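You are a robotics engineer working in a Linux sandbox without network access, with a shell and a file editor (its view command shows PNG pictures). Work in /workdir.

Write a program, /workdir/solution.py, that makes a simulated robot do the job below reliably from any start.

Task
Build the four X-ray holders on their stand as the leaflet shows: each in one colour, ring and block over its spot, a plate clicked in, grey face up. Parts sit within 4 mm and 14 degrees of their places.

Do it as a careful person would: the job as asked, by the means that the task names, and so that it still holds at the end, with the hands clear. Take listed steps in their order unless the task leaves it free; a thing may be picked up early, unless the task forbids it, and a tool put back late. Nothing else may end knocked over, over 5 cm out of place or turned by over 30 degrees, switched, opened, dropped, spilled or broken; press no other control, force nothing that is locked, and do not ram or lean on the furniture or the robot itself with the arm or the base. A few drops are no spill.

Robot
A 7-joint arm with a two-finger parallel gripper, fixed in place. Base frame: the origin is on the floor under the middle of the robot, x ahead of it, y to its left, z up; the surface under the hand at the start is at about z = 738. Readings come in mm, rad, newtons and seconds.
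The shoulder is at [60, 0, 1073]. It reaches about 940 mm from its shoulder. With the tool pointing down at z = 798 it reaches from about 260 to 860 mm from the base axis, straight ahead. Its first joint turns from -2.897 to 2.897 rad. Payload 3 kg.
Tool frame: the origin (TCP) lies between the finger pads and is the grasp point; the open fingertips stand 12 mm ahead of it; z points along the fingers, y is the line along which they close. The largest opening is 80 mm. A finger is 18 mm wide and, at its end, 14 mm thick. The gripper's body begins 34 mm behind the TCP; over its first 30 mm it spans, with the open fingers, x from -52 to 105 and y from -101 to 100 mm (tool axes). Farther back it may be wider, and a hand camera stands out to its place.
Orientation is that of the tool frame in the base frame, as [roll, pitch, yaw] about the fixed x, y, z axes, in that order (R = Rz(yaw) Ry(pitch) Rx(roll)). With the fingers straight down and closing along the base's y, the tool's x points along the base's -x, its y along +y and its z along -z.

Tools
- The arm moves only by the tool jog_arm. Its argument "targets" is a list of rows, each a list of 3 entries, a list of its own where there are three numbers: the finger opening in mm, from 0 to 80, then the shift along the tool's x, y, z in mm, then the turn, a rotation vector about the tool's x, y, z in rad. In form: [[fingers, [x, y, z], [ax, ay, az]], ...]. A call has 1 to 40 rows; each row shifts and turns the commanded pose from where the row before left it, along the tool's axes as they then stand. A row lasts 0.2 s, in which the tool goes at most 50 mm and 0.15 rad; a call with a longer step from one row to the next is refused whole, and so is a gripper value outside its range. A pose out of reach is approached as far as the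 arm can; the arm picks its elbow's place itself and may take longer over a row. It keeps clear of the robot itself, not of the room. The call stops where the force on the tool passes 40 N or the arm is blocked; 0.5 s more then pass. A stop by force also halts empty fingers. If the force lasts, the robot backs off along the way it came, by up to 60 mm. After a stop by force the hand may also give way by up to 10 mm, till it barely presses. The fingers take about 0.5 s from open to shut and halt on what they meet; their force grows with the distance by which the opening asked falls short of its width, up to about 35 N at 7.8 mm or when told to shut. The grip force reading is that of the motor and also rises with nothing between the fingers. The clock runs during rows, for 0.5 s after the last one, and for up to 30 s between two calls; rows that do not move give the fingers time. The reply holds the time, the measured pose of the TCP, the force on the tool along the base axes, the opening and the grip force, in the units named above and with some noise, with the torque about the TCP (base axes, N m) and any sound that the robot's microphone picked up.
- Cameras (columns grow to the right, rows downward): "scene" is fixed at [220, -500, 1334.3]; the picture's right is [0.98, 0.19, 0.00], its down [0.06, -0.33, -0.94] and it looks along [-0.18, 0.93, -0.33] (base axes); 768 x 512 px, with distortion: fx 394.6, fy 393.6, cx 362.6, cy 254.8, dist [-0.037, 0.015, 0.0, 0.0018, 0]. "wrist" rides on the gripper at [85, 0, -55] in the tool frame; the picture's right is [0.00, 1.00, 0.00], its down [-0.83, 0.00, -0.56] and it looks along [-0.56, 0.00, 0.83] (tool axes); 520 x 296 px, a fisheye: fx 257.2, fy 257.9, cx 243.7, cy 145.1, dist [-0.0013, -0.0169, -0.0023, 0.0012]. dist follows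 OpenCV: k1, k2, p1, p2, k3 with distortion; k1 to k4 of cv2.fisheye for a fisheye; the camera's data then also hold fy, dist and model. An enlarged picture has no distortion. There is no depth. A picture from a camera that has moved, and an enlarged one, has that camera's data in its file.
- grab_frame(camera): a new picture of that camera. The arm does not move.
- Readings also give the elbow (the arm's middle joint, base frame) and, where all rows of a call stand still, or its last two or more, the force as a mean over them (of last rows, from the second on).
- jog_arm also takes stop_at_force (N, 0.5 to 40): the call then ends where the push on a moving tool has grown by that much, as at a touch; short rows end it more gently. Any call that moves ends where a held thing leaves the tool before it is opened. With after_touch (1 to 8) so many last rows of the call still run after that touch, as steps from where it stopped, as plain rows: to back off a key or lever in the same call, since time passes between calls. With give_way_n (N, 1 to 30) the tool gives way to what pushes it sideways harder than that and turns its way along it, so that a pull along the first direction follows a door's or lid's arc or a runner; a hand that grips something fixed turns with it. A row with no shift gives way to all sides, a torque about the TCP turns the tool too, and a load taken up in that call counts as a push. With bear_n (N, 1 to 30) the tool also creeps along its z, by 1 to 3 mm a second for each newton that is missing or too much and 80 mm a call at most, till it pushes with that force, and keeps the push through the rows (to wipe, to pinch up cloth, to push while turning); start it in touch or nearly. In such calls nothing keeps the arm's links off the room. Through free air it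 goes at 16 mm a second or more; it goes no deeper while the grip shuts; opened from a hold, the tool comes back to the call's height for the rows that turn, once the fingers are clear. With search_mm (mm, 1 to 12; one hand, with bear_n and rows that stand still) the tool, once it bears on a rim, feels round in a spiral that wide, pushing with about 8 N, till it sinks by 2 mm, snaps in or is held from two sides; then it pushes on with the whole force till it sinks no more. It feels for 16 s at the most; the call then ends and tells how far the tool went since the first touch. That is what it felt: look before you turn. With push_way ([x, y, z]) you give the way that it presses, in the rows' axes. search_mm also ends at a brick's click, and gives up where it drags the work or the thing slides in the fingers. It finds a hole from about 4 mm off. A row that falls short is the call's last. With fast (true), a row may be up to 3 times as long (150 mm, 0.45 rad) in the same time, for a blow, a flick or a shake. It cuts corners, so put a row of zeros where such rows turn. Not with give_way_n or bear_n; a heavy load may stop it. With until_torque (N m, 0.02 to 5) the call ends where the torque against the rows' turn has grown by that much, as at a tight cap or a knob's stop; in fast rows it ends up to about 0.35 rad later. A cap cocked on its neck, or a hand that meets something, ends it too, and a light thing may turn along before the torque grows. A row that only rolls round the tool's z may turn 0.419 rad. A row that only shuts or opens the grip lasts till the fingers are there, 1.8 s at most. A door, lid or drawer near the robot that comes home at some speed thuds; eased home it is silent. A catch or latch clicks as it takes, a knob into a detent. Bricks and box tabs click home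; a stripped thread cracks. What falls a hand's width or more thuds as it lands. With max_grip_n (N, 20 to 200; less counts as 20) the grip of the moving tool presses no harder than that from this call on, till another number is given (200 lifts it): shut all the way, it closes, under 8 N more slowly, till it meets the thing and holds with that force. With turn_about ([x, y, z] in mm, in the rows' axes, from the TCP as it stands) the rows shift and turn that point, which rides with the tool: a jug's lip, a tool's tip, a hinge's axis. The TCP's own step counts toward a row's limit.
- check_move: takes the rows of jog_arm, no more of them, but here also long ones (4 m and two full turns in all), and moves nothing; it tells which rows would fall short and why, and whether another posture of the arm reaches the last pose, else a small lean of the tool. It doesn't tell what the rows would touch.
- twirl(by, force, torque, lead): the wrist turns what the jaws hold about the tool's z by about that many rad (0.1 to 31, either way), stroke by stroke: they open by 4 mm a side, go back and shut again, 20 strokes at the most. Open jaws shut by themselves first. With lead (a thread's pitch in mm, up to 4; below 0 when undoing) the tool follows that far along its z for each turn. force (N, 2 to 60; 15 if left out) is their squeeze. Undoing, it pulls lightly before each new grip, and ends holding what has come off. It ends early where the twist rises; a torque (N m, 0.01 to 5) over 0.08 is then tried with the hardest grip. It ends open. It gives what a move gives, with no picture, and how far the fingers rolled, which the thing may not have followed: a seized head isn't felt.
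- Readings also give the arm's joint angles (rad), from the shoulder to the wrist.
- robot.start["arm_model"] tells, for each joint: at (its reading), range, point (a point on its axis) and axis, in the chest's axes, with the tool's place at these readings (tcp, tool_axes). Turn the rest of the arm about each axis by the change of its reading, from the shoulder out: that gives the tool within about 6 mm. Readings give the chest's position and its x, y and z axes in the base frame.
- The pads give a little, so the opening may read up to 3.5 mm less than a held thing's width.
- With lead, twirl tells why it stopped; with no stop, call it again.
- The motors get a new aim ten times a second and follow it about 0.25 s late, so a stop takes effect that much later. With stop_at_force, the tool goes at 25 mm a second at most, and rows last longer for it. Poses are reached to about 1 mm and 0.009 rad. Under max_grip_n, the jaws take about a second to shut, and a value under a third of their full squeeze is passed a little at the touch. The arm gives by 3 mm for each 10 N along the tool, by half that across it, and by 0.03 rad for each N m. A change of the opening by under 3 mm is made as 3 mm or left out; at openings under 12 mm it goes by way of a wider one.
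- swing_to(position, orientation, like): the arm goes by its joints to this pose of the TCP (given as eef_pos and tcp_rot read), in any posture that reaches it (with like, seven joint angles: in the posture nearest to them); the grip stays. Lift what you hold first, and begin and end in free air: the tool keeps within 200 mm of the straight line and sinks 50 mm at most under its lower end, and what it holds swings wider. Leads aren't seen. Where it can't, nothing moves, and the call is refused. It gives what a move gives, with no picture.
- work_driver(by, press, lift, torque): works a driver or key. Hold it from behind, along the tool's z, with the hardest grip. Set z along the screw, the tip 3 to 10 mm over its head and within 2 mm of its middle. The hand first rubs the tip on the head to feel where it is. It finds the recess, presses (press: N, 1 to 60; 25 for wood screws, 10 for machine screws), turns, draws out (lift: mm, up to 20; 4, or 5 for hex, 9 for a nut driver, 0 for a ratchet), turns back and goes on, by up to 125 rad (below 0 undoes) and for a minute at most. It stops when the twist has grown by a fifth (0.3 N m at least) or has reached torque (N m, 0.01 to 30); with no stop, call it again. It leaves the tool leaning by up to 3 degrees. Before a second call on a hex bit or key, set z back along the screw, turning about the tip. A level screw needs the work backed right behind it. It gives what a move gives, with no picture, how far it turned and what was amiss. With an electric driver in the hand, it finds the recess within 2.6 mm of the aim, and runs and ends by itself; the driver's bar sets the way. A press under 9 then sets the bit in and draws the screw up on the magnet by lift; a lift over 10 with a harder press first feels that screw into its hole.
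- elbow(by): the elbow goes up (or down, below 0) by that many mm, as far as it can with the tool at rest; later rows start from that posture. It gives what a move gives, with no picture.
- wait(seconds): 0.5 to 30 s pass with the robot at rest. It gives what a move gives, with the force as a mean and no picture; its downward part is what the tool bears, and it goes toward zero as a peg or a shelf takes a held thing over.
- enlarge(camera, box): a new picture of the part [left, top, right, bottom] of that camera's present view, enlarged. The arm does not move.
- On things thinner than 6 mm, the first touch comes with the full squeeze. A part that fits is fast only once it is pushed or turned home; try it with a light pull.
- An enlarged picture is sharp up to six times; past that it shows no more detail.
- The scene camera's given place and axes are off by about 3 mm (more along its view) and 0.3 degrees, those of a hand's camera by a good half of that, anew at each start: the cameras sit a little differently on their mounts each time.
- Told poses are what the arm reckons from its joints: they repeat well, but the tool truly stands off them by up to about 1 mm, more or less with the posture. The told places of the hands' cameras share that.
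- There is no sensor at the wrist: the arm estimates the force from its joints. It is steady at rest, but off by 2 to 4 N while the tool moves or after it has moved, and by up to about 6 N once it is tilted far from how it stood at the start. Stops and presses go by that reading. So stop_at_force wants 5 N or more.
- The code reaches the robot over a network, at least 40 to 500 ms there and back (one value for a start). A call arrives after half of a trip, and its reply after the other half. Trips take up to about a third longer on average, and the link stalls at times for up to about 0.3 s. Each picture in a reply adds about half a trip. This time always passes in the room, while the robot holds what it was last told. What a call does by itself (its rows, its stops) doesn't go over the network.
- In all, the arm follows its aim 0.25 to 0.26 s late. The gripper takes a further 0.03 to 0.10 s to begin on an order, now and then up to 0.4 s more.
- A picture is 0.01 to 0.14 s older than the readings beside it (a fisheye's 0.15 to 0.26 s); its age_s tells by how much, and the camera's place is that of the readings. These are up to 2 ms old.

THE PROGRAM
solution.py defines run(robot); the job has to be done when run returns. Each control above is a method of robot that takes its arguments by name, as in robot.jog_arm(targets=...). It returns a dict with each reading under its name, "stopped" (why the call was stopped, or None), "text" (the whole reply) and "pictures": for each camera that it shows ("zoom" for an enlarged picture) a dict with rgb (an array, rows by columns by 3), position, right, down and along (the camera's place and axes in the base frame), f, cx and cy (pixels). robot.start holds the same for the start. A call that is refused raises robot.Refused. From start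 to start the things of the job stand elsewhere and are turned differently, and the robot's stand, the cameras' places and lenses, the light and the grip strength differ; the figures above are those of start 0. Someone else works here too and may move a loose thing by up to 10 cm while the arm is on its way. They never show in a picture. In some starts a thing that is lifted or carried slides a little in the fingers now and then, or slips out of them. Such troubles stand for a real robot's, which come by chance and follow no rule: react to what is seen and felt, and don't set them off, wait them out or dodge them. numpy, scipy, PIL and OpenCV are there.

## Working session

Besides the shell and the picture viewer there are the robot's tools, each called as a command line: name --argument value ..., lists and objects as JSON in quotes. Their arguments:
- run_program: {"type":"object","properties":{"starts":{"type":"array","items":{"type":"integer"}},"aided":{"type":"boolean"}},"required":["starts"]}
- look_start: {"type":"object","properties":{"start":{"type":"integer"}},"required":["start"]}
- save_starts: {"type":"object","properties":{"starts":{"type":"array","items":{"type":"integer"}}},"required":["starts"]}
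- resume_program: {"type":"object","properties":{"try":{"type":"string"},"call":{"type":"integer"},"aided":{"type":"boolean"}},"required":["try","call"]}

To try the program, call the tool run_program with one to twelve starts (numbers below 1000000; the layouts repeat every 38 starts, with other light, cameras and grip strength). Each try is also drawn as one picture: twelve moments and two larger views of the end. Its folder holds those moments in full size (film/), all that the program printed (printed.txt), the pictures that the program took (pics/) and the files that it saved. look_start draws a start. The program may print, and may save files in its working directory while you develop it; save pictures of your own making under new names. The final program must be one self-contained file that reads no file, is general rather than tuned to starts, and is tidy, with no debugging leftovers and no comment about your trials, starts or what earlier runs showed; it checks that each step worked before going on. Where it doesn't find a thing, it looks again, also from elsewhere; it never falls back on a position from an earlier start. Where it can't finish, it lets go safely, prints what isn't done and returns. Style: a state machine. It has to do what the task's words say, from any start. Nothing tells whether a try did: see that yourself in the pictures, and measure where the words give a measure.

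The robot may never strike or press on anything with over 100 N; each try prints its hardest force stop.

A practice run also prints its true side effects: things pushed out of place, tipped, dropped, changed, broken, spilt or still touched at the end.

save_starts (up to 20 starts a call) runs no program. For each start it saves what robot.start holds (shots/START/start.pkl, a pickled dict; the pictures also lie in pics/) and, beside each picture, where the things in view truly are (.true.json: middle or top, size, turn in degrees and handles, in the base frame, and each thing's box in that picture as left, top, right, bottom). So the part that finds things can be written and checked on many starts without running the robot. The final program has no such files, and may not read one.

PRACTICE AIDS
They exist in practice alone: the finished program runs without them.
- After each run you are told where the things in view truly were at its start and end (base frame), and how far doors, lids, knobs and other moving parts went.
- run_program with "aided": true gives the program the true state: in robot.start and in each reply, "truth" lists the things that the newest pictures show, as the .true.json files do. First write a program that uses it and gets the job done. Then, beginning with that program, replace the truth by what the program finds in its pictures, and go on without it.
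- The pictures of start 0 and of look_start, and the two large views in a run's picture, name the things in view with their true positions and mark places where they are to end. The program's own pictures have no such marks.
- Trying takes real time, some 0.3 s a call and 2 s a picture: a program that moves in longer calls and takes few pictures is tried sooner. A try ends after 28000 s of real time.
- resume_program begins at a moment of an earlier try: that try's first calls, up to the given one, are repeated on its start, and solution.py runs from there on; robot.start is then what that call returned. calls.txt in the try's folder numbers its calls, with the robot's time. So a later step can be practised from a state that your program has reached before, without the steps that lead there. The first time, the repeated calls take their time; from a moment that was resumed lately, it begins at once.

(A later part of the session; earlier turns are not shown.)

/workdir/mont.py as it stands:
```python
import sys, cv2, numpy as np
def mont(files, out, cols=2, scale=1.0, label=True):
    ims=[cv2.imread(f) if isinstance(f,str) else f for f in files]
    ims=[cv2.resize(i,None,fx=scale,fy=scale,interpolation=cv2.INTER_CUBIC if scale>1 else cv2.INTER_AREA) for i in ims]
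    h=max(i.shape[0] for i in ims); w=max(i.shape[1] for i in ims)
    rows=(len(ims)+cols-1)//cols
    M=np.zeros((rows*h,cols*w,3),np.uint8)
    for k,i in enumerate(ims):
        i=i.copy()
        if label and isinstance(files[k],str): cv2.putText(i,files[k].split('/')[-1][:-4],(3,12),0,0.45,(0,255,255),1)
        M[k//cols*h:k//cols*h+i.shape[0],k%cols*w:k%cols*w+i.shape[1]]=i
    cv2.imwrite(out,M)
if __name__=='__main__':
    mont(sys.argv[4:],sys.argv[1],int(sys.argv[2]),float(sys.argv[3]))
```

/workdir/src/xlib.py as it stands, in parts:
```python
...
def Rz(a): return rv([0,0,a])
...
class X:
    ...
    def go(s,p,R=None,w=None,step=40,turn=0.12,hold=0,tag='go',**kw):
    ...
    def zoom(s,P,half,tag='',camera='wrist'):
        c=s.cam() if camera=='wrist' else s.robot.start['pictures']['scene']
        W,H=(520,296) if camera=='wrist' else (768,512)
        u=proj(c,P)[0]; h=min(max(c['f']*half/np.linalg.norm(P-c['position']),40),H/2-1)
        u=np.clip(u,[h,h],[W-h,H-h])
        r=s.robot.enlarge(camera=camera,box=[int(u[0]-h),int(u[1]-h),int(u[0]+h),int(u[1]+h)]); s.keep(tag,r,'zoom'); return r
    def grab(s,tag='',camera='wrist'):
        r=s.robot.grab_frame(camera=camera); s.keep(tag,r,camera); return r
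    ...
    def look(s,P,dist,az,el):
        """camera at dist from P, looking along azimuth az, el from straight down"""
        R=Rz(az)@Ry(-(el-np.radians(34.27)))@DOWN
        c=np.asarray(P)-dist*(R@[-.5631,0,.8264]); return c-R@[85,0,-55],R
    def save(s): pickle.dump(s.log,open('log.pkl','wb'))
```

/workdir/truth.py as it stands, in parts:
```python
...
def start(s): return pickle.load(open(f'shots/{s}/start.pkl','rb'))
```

View /workdir/tmp/a.png

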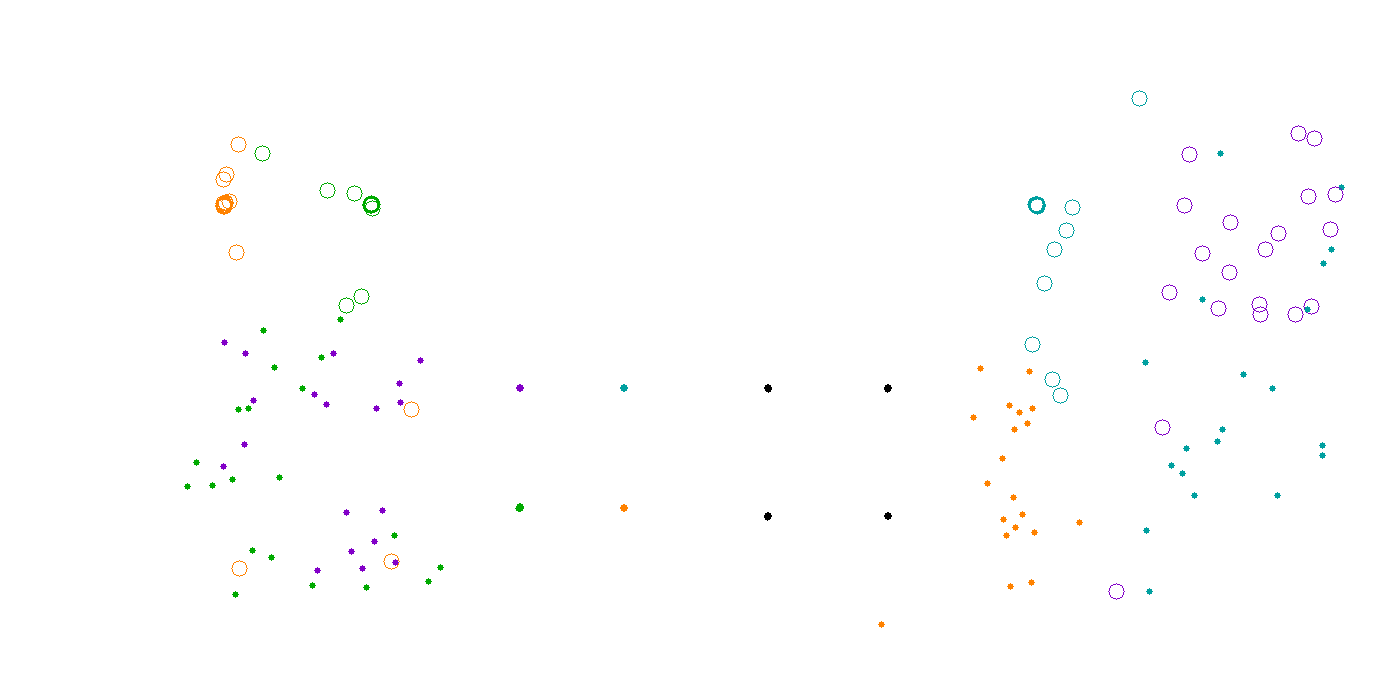

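```bash
cd /workdir; cut -c1-600 runs/003_start0/printed.txt | head -24; ls runs/003_start0 runs/003_start0/pics | grep -v json | tr '\n' ' '; python3 - <<'E'
import pickle,cv2
from mont import mont
L=pickle.load(open('runs/003_start0/log.pkl','rb'))
mont([d['rgb'][:,128:640,::-1] for d in L if d['tag']=='grip'],'tmp/a.png',3)
mont([d['rgb'][:,:,::-1] for d in L if d['tag'][0]=='w' and 'model' not in d]+[L[0]['rgb'][:,:,::-1],L[-2]['rgb'][:,:,::-1]],'tmp/b.png',3)
E
```

```text
{'name': 'teal collared arm', 'centre': [525.0, 470.0, 810.0], 'size': [13.0, 13.0, 125.0], 'yaw': -45.0, 'tilt': 0, 'foot_top_z': [748.0, 873.0]}
go t 2.0 [349.6, 399.9, 1050.4] [3.136, 0.001, -2.349] F [0.4, -1.2, -0.2] M [0.11, 0.02, -0.02] w 80.0 0.0 None []
   err [-0.4 -0.1  0.4] [0.0047 0.0033 0.0072] q [1.145, -0.14, -0.197, 2.285, -0.026, 0.993, 0.171] [] 1.0
clock: 2.0
eef_pos: [349.6, 399.9, 1050.4]
tcp_rot: [3.136, 0.001, -2.349]
force: [0.4, -1.2, -0.2]
moment: [0.11, 0.02, -0.02]
width: 80.0
finger_force: 0.0
joint angles: [1.145, -0.14, -0.197, 2.285, -0.026, 0.993, 0.171]
elbow: [89.8, 25.9, 1397.0]
joints allow a turn about the tool's z of: [1.92, -3.84]
chest position: [0.1, 0.2, 1073.1]
chest axes: [[1.0, 0.0, 0.0], [0.0, 1.0, 0.0], [0.0, 0.0, 1.0]] dict_keys(['stopped', 'text', 'clock', 'eef_pos', 'tcp_rot', 'force', 'moment', 'width', 'finger_force', 'joint angles', 'elbow', "joints allow a turn about the tool's z of", 'chest position', 'chest axes', 'truth', 'pictures'])
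go t 3.2 [349.8, 399.6, 1050.4] [3.138, 0.0, -2.354] F [0.3, -1.1, -0.5] M [0.1, 0.0, 0.02] w 80.0 0.2 None []
   err [-0.2 -0.4  0.4] [0.0025 0.0025 0.0022] q [1.145, -0.14, -0.197, 2.283, -0.028, 0.995, 0.178] [] 0.5
taken dict_keys(['stopped', 'text', 'taken', 'truth', 'pictures'])
{'stopped': None, 'text': 'would fall short: row 1 (row 1: the arm is stretched; short by 201.0 mm and 0.0 rad; no clear posture reaches the last pose from here)', 'would fall short': 'row 1 (row 1: the arm is stretched; short by 201.0 mm and 0.0 rad; no clear posture reaches the last pose from here)', 'truth': [{'name': 'teal collared arm', 'centre': [525.0, 470.0, 810.0], 'size': [13.0, 13.0, 125.0], 'yaw': -45.0, 'tilt': 0, 'foot_top_z': [748.0, 873.0]}, {'name': 'teal aiming ring', 'centre': [789.0, 370.0, 757.0], 'size': [62.0, 73.0, 18.0], 'yaw': -45.0, 'tilt': 0, 'foot_top_z': [748.0, 7
go t 7.0 [479.6, -30.3, 1149.5] [3.138, 0.0, -2.969] F [1.4, -1.0, -0.2] M [0.48, 0.0, 0.0] w 80.0 0.0 None []
   err [-0.4 -0.3 -0.5] [ 0.0035  0.0006 -0.0019] q [0.677, -0.55, -0.623, 2.3, -0.318, 1.316, 0.038] [] 1.5
go t 11.3 [480.1, -30.0, 1149.1] [3.138, -0.002, -1.398] F [1.1, -1.3, 0.7] M [0.22, 0.18, -0.06] w 80.0 0.0 None []
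   err [ 0.1  0.  -0.9] [-0.0026  0.0032 -0.0017] q [1.025, -0.733, -0.857, 2.278, -0.539, 1.424, -1.339] [] 1.7
go t 18.1 [479.6, -30.3, 1149.4] [3.141, 0.0, 1.743] F [-0.2, -2.0, 0.6] M [0.48, 0.02, -0.07] w 80.0 0.0 None []
runs/003_start0: calls.txt film film.png log.pkl pics printed.txt solution.py  runs/003_start0/pics: 000_scene.png 000_wrist.png 003_wrist.png 007_zoom.png 008_zoom.png 010_zoom.png 011_zoom.png 014_zoom.png 015_zoom.png 019_wrist.png 020_zoom.png 022_wrist.png 023_zoom.png 025_wrist.png 026_zoom.png 029_wrist.png 030_zoom.png 
```

View /workdir/tmp/a.png

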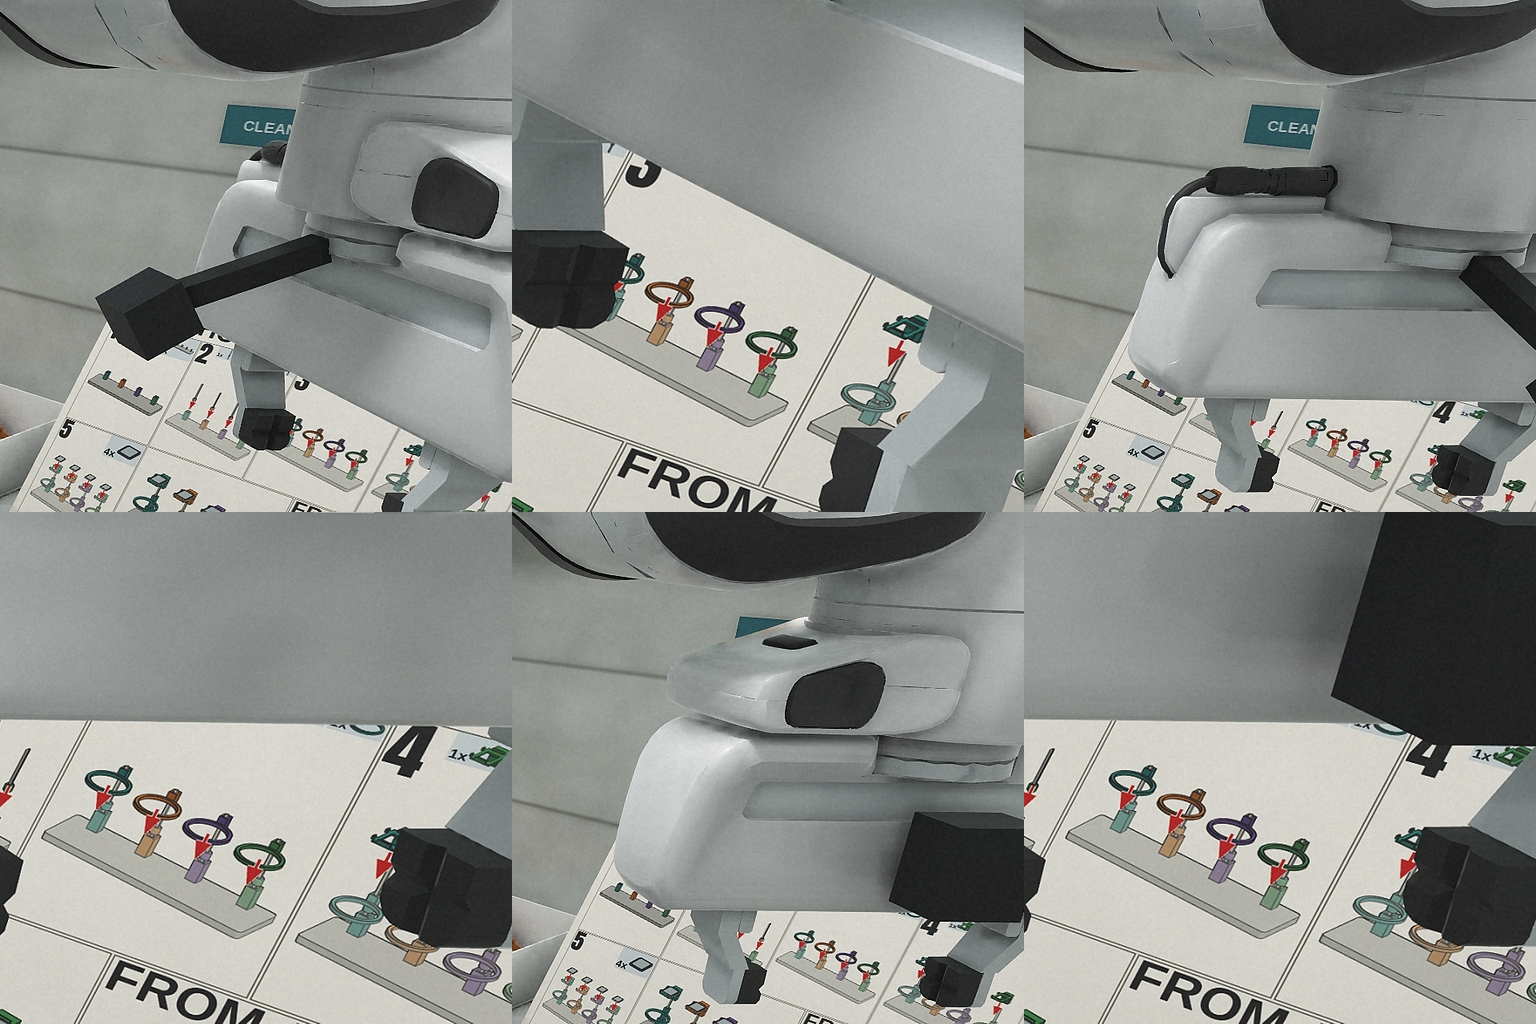

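View /workdir/tmp/b.png

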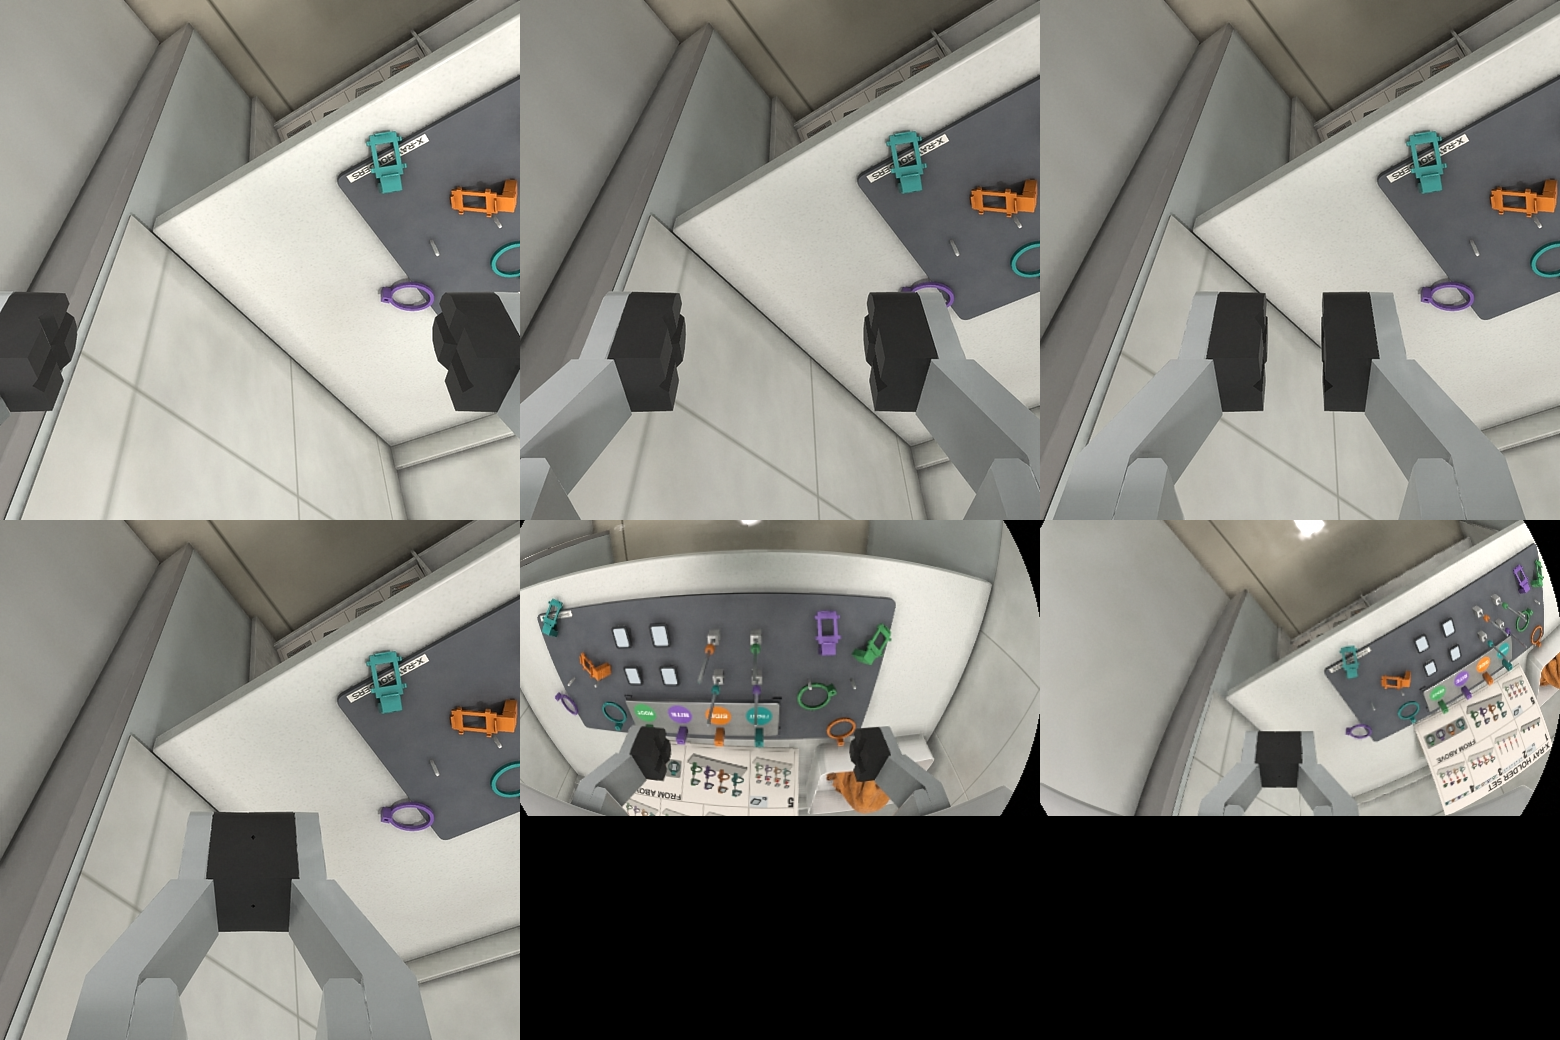

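```bash
cd /workdir; cat >> src/xlib.py <<'E'
def matframe(T):
    P=np.array([t['centre'] for t in T if t['name'].endswith(('arm','plate'))])
    c=P.mean(0); e=(P[6]-P[4]+P[7]-P[5]+P[0]-P[2]+P[1]-P[3]); f=P[0]-P[1]+P[2]-P[3]+P[4]-P[5]+P[6]-P[7]
    yaw=np.arctan2(e[1]-f[0],e[0]+f[1]); c[2]=P[0,2]-62.5
    return c,yaw
E
sed -i "s/s.note(tag,s.r); print('   err'.*/s.note(tag+' err %s'%(mp-p).round(1),s.r)/" src/xlib.py
cat > src/e2.py <<'E'
def run(robot):
    x=X(robot); d=np.radians
    T={t['name']:np.array(t['centre']) for t in robot.start['truth']}
    c,yaw=matframe(robot.start['truth']); az=yaw+np.pi/2
    M=lambda *p: c+Rz(yaw)@np.array(p,float)
    def view(P,dist,a,e,shots):
        p,R=x.look(P,dist,az+d(a),d(e))
        x.go([x.p[0],x.p[1],max(x.p[2],c[2]+220)]); x.go([p[0],p[1],max(p[2],c[2]+220)],R); x.go(p,R,hold=3); x.grab('full')
        for tag,Q,h in shots: x.zoom(Q,h,tag)
    leaf=[('stand',M(-80,170,10),90),('stand',M(80,170,10),90)]
    view(M(0,150,0),420,0,20,leaf+[('mat',M(-200,50,0),200),('mat',M(200,50,0),200)])
    view(M(0,200,50),420,0,60,leaf+[('leaf',M(0,300,100),220)])
    view(M(0,200,50),350,70,50,leaf+[('leaf',M(0,300,100),220)])
    view(M(0,200,50),350,-70,50,leaf+[('leaf',M(0,300,100),220)])
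    B=T['purple holder block']; Rg=T['green aiming ring']; A=T['purple collared arm']
    sh=[('block',B,42),('ring',Rg,45)]
    view(B,200,0,0,sh)
    view(B,200,0,70,sh)
    view(B,200,-90,80,sh+[('arm',A,70),('armlow',A-[0,0,35],35),('armtop',A+[0,0,55],20)])
    view(B,200,-90,40,sh+[('arm',A,70),('armlow',A-[0,0,35],35),('armtop',A+[0,0,55],20)])
    view(B,220,170,40,sh)
    view(Rg,180,0,5,[('hub',Rg+Rz(yaw)@[0,30,9],15),('ring',Rg,45)])
    B=T['teal holder block']
    view(B,190,0,10,[('side',B,42)])
    view(B,190,90,60,[('side',B,42)])
    view(B,190,-60,60,[('side',B,42)])
    view(B,190,20,60,[('side',B,42)])
    P=M(117.5,-41.2,10); S=M(115,185,35)
    view(P,180,0,10,[('plate',P,32)])
    view(P,220,10,78,[('plate',P,32),('socket',S,30)])
    view(P,220,90,70,[('plate',P,32)])
    view(S,170,0,5,[('socket',S,20),('spot',S+Rz(yaw)@[0,-30,-20],50)])
    view(S,200,80,60,[('socket',S,25),('spot',S+Rz(yaw)@[0,-30,-20],50)])
    x.go(x.p+[0,0,100])
    x.save()
E
cat src/xlib.py src/e2.py > solution.py
```

```text
(no output)
```

run_program --starts '[2]' --aided true

```text
start 2: the program ran to its end; ended at 150 s after 120 calls; force stops 0; side effects: none; picture: runs/004_start2/film.png
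truly, at the start (base frame, mm): teal collared arm middle [370.0, 449.0, 817.0], turned -37.0 degrees; teal aiming ring middle [645.0, 386.0, 764.0], turned -37.0 degrees; teal holder block middle [695.0, 207.0, 760.0], turned 177.0 degrees; orange collared arm middle [325.0, 389.0, 817.0], turned -37.0 degrees; orange aiming ring middle [250.0, 704.0, 764.0], turned 147.0 degrees; orange holder block middle [556.0, 326.0, 761.0], turned 168.0 degrees; purple collared arm middle [318.0, 488.0, 817.0], turned -37.0 degrees; purple aiming ring middle [736.0, 306.0, 764.0], turned -125.0 degrees; purple holder block middle [238.0, 531.0, 779.0], turned -37.0 degrees; green collared arm middle [273.0, 427.0, 817.0], turned -37.0 degrees; green aiming ring middle [312.0, 635.0, 764.0], turned -37.0 degrees; green holder block middle [211.0, 427.0, 761.0], turned 11.0 degrees; sleeved plate middle [442.0, 395.0, 765.0], turned -37.0 degrees; sleeved plate middle [395.0, 331.0, 765.0], turned -37.0 degrees; sleeved plate middle [502.0, 350.0, 765.0], turned -37.0 degrees; sleeved plate middle [455.0, 286.0, 765.0], turned -37.0 degrees
truly, at the end (base frame, mm): teal collared arm middle [370.0, 449.0, 817.0], turned -37.0 degrees; orange collared arm middle [325.0, 389.0, 817.0], turned -37.0 degrees; orange aiming ring middle [250.0, 704.0, 764.0], turned 147.0 degrees; purple collared arm middle [318.0, 488.0, 817.0], turned -37.0 degrees; purple holder block middle [238.0, 531.0, 779.0], turned -37.0 degrees; green collared arm middle [273.0, 427.0, 817.0], turned -37.0 degrees; green aiming ring middle [312.0, 635.0, 764.0], turned -37.0 degrees; green holder block middle [211.0, 427.0, 761.0], turned 11.0 degrees; sleeved plate middle [442.0, 395.0, 765.0], turned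 -37.0 degrees; sleeved plate middle [395.0, 331.0, 765.0], turned -37.0 degrees; sleeved plate middle [502.0, 350.0, 765.0], turned -37.0 degrees; sleeved plate middle [455.0, 286.0, 765.0], turned -37.0 degrees; orange t-shirt middle [282.0, 925.0, 784.0], its own corners (two of the hem, then the upper outer ends) [[230.0, 863.0, 750.0], [261.0, 934.0, 750.0], [371.0, 879.0, 750.0], [187.0, 920.0, 752.0]], the middle of its top edge [379.0, 967.0, 750.0], 17% lying open; leaflet middle [611.0, 650.0, 877.0], turned -36.0 degrees
one []
go err [-422.5  367.   252.4] t 107.1 [254.2, 512.6, 1094.8] [-3.082, -0.084, -1.733] F [-0.9, 1.4, -0.3] M [-0.38, -0.03, 0.15] w 80.0 0.1 None []
go err [-418.9  434.8  234.1] t 109.6 [257.8, 580.4, 1208.6] [-3.082, -0.084, -1.733] F [-2.0, -0.3, -2.1] M [-0.23, -0.18, -0.01] w 80.0 0.1 None []
go err [-295.6  318.3  210.3] t 111.9 [173.3, 623.5, 1184.8] [-3.042, -0.396, -1.896] F [-0.5, -0.4, -1.8] M [-0.13, 0.17, -0.13] w 80.0 0.1 None []
go err [-284.8  318.   210.6] t 114.2 [184.1, 623.2, 1067.3] [-3.043, -0.4, -1.895] F [-1.1, -0.2, 0.0] M [-0.06, -0.01, -0.04] w 80.0 0.1 None []
go err [-295.5  317.5  210.1] t 116.9 [173.4, 622.7, 1184.6] [-3.042, -0.398, -1.897] F [-1.1, 0.6, -2.0] M [-0.28, 0.01, -0.31] w 80.0 0.0 None []
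go err [-248.7  302.8  208.1] t 120.4 [154.3, 485.5, 1182.6] [-3.009, 0.768, -1.588] F [0.1, -1.4, -1.2] M [0.01, 0.31, 0.35] w 80.0 0.1 None []
go err [-235.8  302.7  209.2] t 122.7 [167.2, 485.4, 1038.5] [-3.009, 0.764, -1.59] F [-1.2, -2.1, -1.2] M [-0.09, -0.14, 0.22] w 80.0 0.0 None []
go err [-248.6  302.7  208.8] t 125.7 [154.4, 485.4, 1183.3] [-3.009, 0.762, -1.59] F [0.2, -1.1, -3.4] M [0.08, 0.04, 0.06] w 80.0 0.1 None []
go err [-272.3  347.6  219.7] t 128.9 [267.3, 570.9, 1194.2] [-3.112, 0.534, -0.265] F [-1.2, -0.6, -3.4] M [-0.27, 0.06, -0.11] w 80.0 0.1 None []
go err [-260.3  347.9  220.1] t 131.1 [279.3, 571.2, 1064.8] [-3.114, 0.534, -0.27] F [-2.3, -0.3, -0.9] M [-0.21, -0.12, 0.02] w 80.0 0.1 None []
go err [-272.6  347.8  219.7] t 133.7 [267.0, 571.1, 1194.2] [-3.113, 0.532, -0.27] F [-1.5, 1.1, -2.3] M [-0.4, -0.11, -0.19] w 80.0 0.0 None []
go err [-353.3  193.1  218.7] t 136.0 [253.6, 688.6, 1193.2] [2.988, 0.099, -0.972] F [0.3, -1.0, 0.1] M [0.11, 0.2, -0.16] w 80.0 0.0 None []
go err [-398.8  233.3  237.4] t 138.2 [208.1, 728.8, 1106.7] [2.984, 0.096, -0.968] F [-1.7, -0.3, -0.7] M [-0.16, -0.1, -0.07] w 80.0 0.1 None []
go err [-352.9  192.7  217.7] t 141.0 [254.0, 688.2, 1192.2] [2.984, 0.098, -0.968] F [-3.1, 0.5, -1.5] M [-0.19, -0.14, 0.09] w 80.0 0.0 None []
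go err [-318.6  278.8  185.5] t 144.7 [319.0, 695.4, 1160.0] [-2.606, 0.642, 0.484] F [0.0, -0.3, 0.0] M [-0.35, -0.07, -0.26] w 80.0 0.1 None []
go err [-349.8  312.5  197.2] t 146.7 [287.8, 729.1, 1074.1] [-2.608, 0.646, 0.485] F [-1.8, -2.6, -2.8] M [0.06, 0.13, -0.29] w 80.0 0.1 None []
go err [-317.6  277.4  185. ] t 149.6 [320.0, 694.0, 1161.9] [-2.607, 0.644, 0.483] F [-2.8, -0.4, -3.2] M [-0.25, 0.0, -0.26] w 80.0 0.0 None []
```

```bash
cd /workdir; cut -c1-100 runs/004_start2/printed.txt | head -40
```

```text
go err [-0.1  0.   0. ] t 0.9 [74.4, 546.1, 1030.1] [3.142, 0.0, 3.141] F [-0.1, 0.0, 0.0] M [0.0, -
go err [ 0.   0.1 -0.1] t 3.9 [429.8, 449.8, 1074.8] [3.138, -0.248, -2.206] F [-2.6, 0.1, -1.7] M [
go err [-0.2  0.2 -0.1] t 5.6 [429.6, 449.9, 1074.8] [3.138, -0.248, -2.206] F [-2.7, 0.1, -1.7] M [
go err [-0.2  0.2 -0.1] t 8.9 [429.6, 449.9, 1074.8] [3.138, -0.248, -2.206] F [-2.8, 0.2, -1.6] M [
go err [-0.3 -0.5 -0.8] t 11.1 [347.0, 338.1, 1001.1] [-3.14, 0.45, -2.206] F [-1.1, -1.0, -0.4] M [
go err [ 0.3  0.3 -0.5] t 12.7 [347.6, 338.9, 1001.4] [-3.14, 0.449, -2.206] F [-0.9, -1.1, -0.6] M 
go err [ 0.3  0.3 -0.5] t 15.5 [347.6, 338.9, 1001.4] [-3.14, 0.449, -2.206] F [-0.9, -1.1, -0.6] M 
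go err [-0.1  1.1  0.1] t 18.5 [598.5, 408.0, 999.7] [3.14, 0.277, -0.985] F [-1.0, -0.4, -0.7] M [-
go err [-0.2  1.  -0.3] t 20.1 [598.4, 407.9, 999.3] [3.141, 0.279, -0.988] F [-0.6, -0.5, -0.9] M [
go err [-0.2  1.  -0.3] t 23.0 [598.4, 407.9, 999.3] [3.141, 0.279, -0.988] F [-0.7, -0.4, -0.9] M [
go err [-0.1  0.1  0.1] t 28.0 [339.8, 599.0, 999.7] [3.138, 0.272, 2.849] F [1.1, -1.2, 0.3] M [-0.
go err [-0.2  0.1  0. ] t 29.7 [339.7, 599.0, 999.6] [3.138, 0.271, 2.854] F [0.8, -0.9, 0.2] M [-0.
go err [-0.3  0.1  0. ] t 32.5 [339.6, 599.0, 999.6] [3.138, 0.271, 2.854] F [0.8, -0.8, 0.3] M [-0.
go err [-1.1 -0.1  0.2] t 35.9 [260.3, 562.4, 974.7] [3.134, -0.597, -2.201] F [-2.4, 1.1, -0.2] M [
go err [-0.1  0.9  0.1] t 37.9 [261.3, 563.4, 885.8] [3.135, -0.595, -2.203] F [-1.1, 0.3, -1.0] M [
go err [-1.3  0.4 -0.2] t 40.8 [260.1, 562.9, 974.3] [3.136, -0.595, -2.203] F [-1.8, 0.4, -2.6] M [
go err [-0.4  0.6 -0.5] t 44.0 [185.9, 461.9, 974.0] [3.14, 0.628, -2.209] F [-0.3, -1.4, -1.9] M [0
go err [-0.5  0.5 -0.6] t 48.3 [185.8, 461.8, 851.8] [-3.136, 0.623, -2.208] F [-0.3, -1.6, 0.8] M [
go err [-1.5  0.5  0. ] t 51.3 [184.8, 461.8, 974.5] [3.142, 0.623, -2.209] F [0.4, -1.8, -1.9] M [0
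go err [  4.7 -25.2  -0.3] t 55.0 [163.8, 564.3, 974.2] [-3.117, 0.766, 2.828] F [-0.8, -0.5, -1.7] 
go err [  4.5 -24.9 136.7] t 56.0 [163.6, 564.6, 972.9] [-3.117, 0.766, 2.829] F [-1.2, 0.2, -1.4] M
go err [  9.7 -24.3 136.4] t 60.5 [168.8, 565.2, 1110.9] [-3.117, 0.764, 2.829] F [0.1, -0.1, -2.3] 
go err [ 18.6  -7.8 135.5] t 62.6 [225.7, 546.1, 1110.0] [-3.124, 0.071, 2.817] F [-2.0, 1.0, -1.8] 
go err [ 15.3  -8.7 134.7] t 64.6 [222.4, 545.2, 1020.7] [-3.12, 0.064, 2.817] F [-0.4, -0.5, -2.4] 
go err [ 17.9  -7.  134.9] t 68.7 [225.0, 546.9, 1109.4] [-3.122, 0.064, 2.817] F [-0.5, -0.9, -2.6]
go err [ -7.    3.2 132.5] t 72.1 [268.3, 569.5, 1107.0] [-3.105, 0.114, 1.569] F [-1.5, -1.0, -1.2]
go err [ -9.4   2.  131.9] t 73.9 [265.9, 568.3, 1033.2] [-3.105, 0.112, 1.568] F [-0.6, -0.1, -0.9]
go err [ -7.    3.1 131.9] t 76.5 [268.3, 569.4, 1106.4] [-3.109, 0.112, 1.569] F [-0.5, 0.1, -1.6] 
go err [-62.2 -91.  131.8] t 77.5 [268.6, 569.4, 1106.3] [-3.105, 0.111, 1.567] F [-0.2, 0.1, -0.9] 
go err [ -65.3 -145.6  177.1] t 79.1 [265.5, 514.8, 1030.9] [-3.105, 0.111, 1.567] F [-2.8, 0.9, 0.3
go err [-62.  -90.4 133.5] t 82.4 [268.8, 570.0, 1108.0] [-3.103, 0.108, 1.567] F [-2.5, -0.3, -1.2]
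go err [-441.4  345.5  132.5] t 83.5 [266.6, 570.1, 1107.0] [-3.103, 0.108, 1.567] F [-0.7, -1.1, -1
go err [-445.1  297.2  164.7] t 84.9 [262.9, 521.8, 1026.7] [-3.105, 0.113, 1.569] F [0.5, 0.1, 0.5]
go err [-441.2  345.6  133.9] t 87.3 [266.8, 570.2, 1108.4] [-3.107, 0.115, 1.567] F [-0.1, -0.1, 0.
go err [-544.5  420.   124.5] t 91.1 [202.0, 588.8, 1099.0] [-2.564, 0.346, -2.902] F [0.0, -0.7, -0
go err [-545.4  408.6  236.9] t 92.4 [201.1, 577.4, 1079.3] [-2.568, 0.346, -2.906] F [-2.2, 0.5, -0
go err [-540.4  465.8  204.2] t 95.1 [206.1, 634.6, 1178.7] [-2.567, 0.349, -2.908] F [-0.2, 0.3, -0
go err [-426.6  420.3  202.9] t 96.1 [204.7, 634.6, 1177.4] [-2.567, 0.345, -2.906] F [-0.1, 0.0, -0
go err [-429.6  362.   237.4] t 98.2 [201.7, 576.3, 1079.8] [-2.569, 0.351, -2.911] F [-1.0, -0.1, -
go err [-426.6  420.6  203.6] t 100.8 [204.7, 634.9, 1178.1] [-2.567, 0.355, -2.91] F [-0.7, 0.6, -1
```

```bash
cd /workdir; python3 - <<'E'
import pickle,cv2
from mont import mont
L=pickle.load(open('runs/004_start2/log.pkl','rb'))
base=set(L[0]['read'])
for i,d in enumerate(L):
    if d['tag']=='full':
        r=d['read']; print(i,r['joint angles'],r['elbow'],{k:v for k,v in r.items() if k not in base})
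mont([d['rgb'][:,:,::-1] for d in L[:17] if d['tag'] in('stand','leaf')][:9],'tmp/a.png',3)
mont([d['rgb'][:,:,::-1] for d in L[17:23] if d['tag']!='full'],'tmp/b.png',2,1.3)
E
```

```text
0 [1.124, 0.264, -0.267, 1.682, 0.052, 1.452, -0.091] [149.1, 134.0, 1356.8] {}
5 [1.059, -0.351, -0.23, 2.808, -0.141, 0.23, 0.021] [59.9, -38.0, 1397.0] {}
9 [1.159, 0.567, -0.714, 1.607, 0.693, 1.201, -1.929] [199.0, 182.1, 1306.1] {}
13 [2.192, 0.892, -1.288, 1.705, 0.653, 1.124, 1.072] [-27.0, 258.0, 1254.3] {}
17 [1.724, 0.902, -0.77, 1.405, 0.613, 1.695, -0.084] [73.1, 290.0, 1222.0] {}
20 [0.061, 0.487, 1.148, 2.532, -2.082, 0.571, 2.063] [232.9, 85.9, 1335.9] {}
23 [-0.819, -0.482, 2.327, 1.929, -0.417, 1.157, 2.072] [-30.2, 183.8, 1327.1] {'out of reach, approached as far as the arm can': "row 1 (row 1: the arm would meet the robot's body; short by 33.0 mm and 0.0 rad)"}
29 [-0.873, -0.23, 2.124, 2.039, 0.155, 1.009, 1.503] [40.0, 133.1, 1370.9] {}
35 [-0.929, -1.583, 1.185, 1.679, 1.454, 2.042, 2.07] [-67.9, 299.0, 1100.1] {}
38 [-0.887, -1.724, 1.098, 1.874, 1.482, 2.143, 1.944] [-83.9, 293.0, 1062.2] {'out of reach, approached as far as the arm can': "row 4 (row 4: the arm would meet the robot's body; short by 28.0 mm and 0.0 rad)"}
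41 [-0.885, -1.723, 1.108, 1.859, 1.489, 2.133, 1.962] [-84.0, 292.9, 1062.1] {'out of reach, approached as far as the arm can': "row 3 (row 3: the arm would meet the robot's body; short by 19.0 mm and 0.0 rad)"}
43 [-0.894, -1.719, 1.019, 1.393, 1.08, 2.114, 0.44] [-84.9, 292.1, 1069.0] {'out of reach, approached as far as the arm can': "row 1 (row 1: the arm would meet the robot's body; short by 10.0 mm and 0.0 rad)"}
45 [-0.894, -1.724, 1.016, 1.396, 1.08, 2.114, 0.442] [-84.9, 292.0, 1068.0] {'out of reach, approached as far as the arm can': "row 4 (row 4: the arm would meet the robot's body; short by 18.0 mm and 0.0 rad)"}
47 [-0.492, -0.508, 1.527, 1.943, 0.438, 1.311, -0.529] [-33.9, 144.2, 1350.9] {}
49 [-1.08, -0.934, 1.925, 1.147, 0.663, 1.927, -0.264] [1.2, 276.0, 1238.0] {}
51 [0.665, -0.281, 0.888, 2.564, 1.637, 0.038, -1.501] [-8.9, 27.0, 1391.0] {}
54 [0.609, 0.283, 0.499, 1.791, 0.422, 1.216, -1.937] [167.2, 123.0, 1355.9] {}
56 [1.164, 0.799, 0.326, 0.81, -0.052, 1.602, -0.78] [147.1, 269.0, 1237.0] {}
59 [0.782, 0.998, 0.67, 0.805, 0.262, 1.525, -2.257] [237.1, 248.0, 1189.9] {}
```

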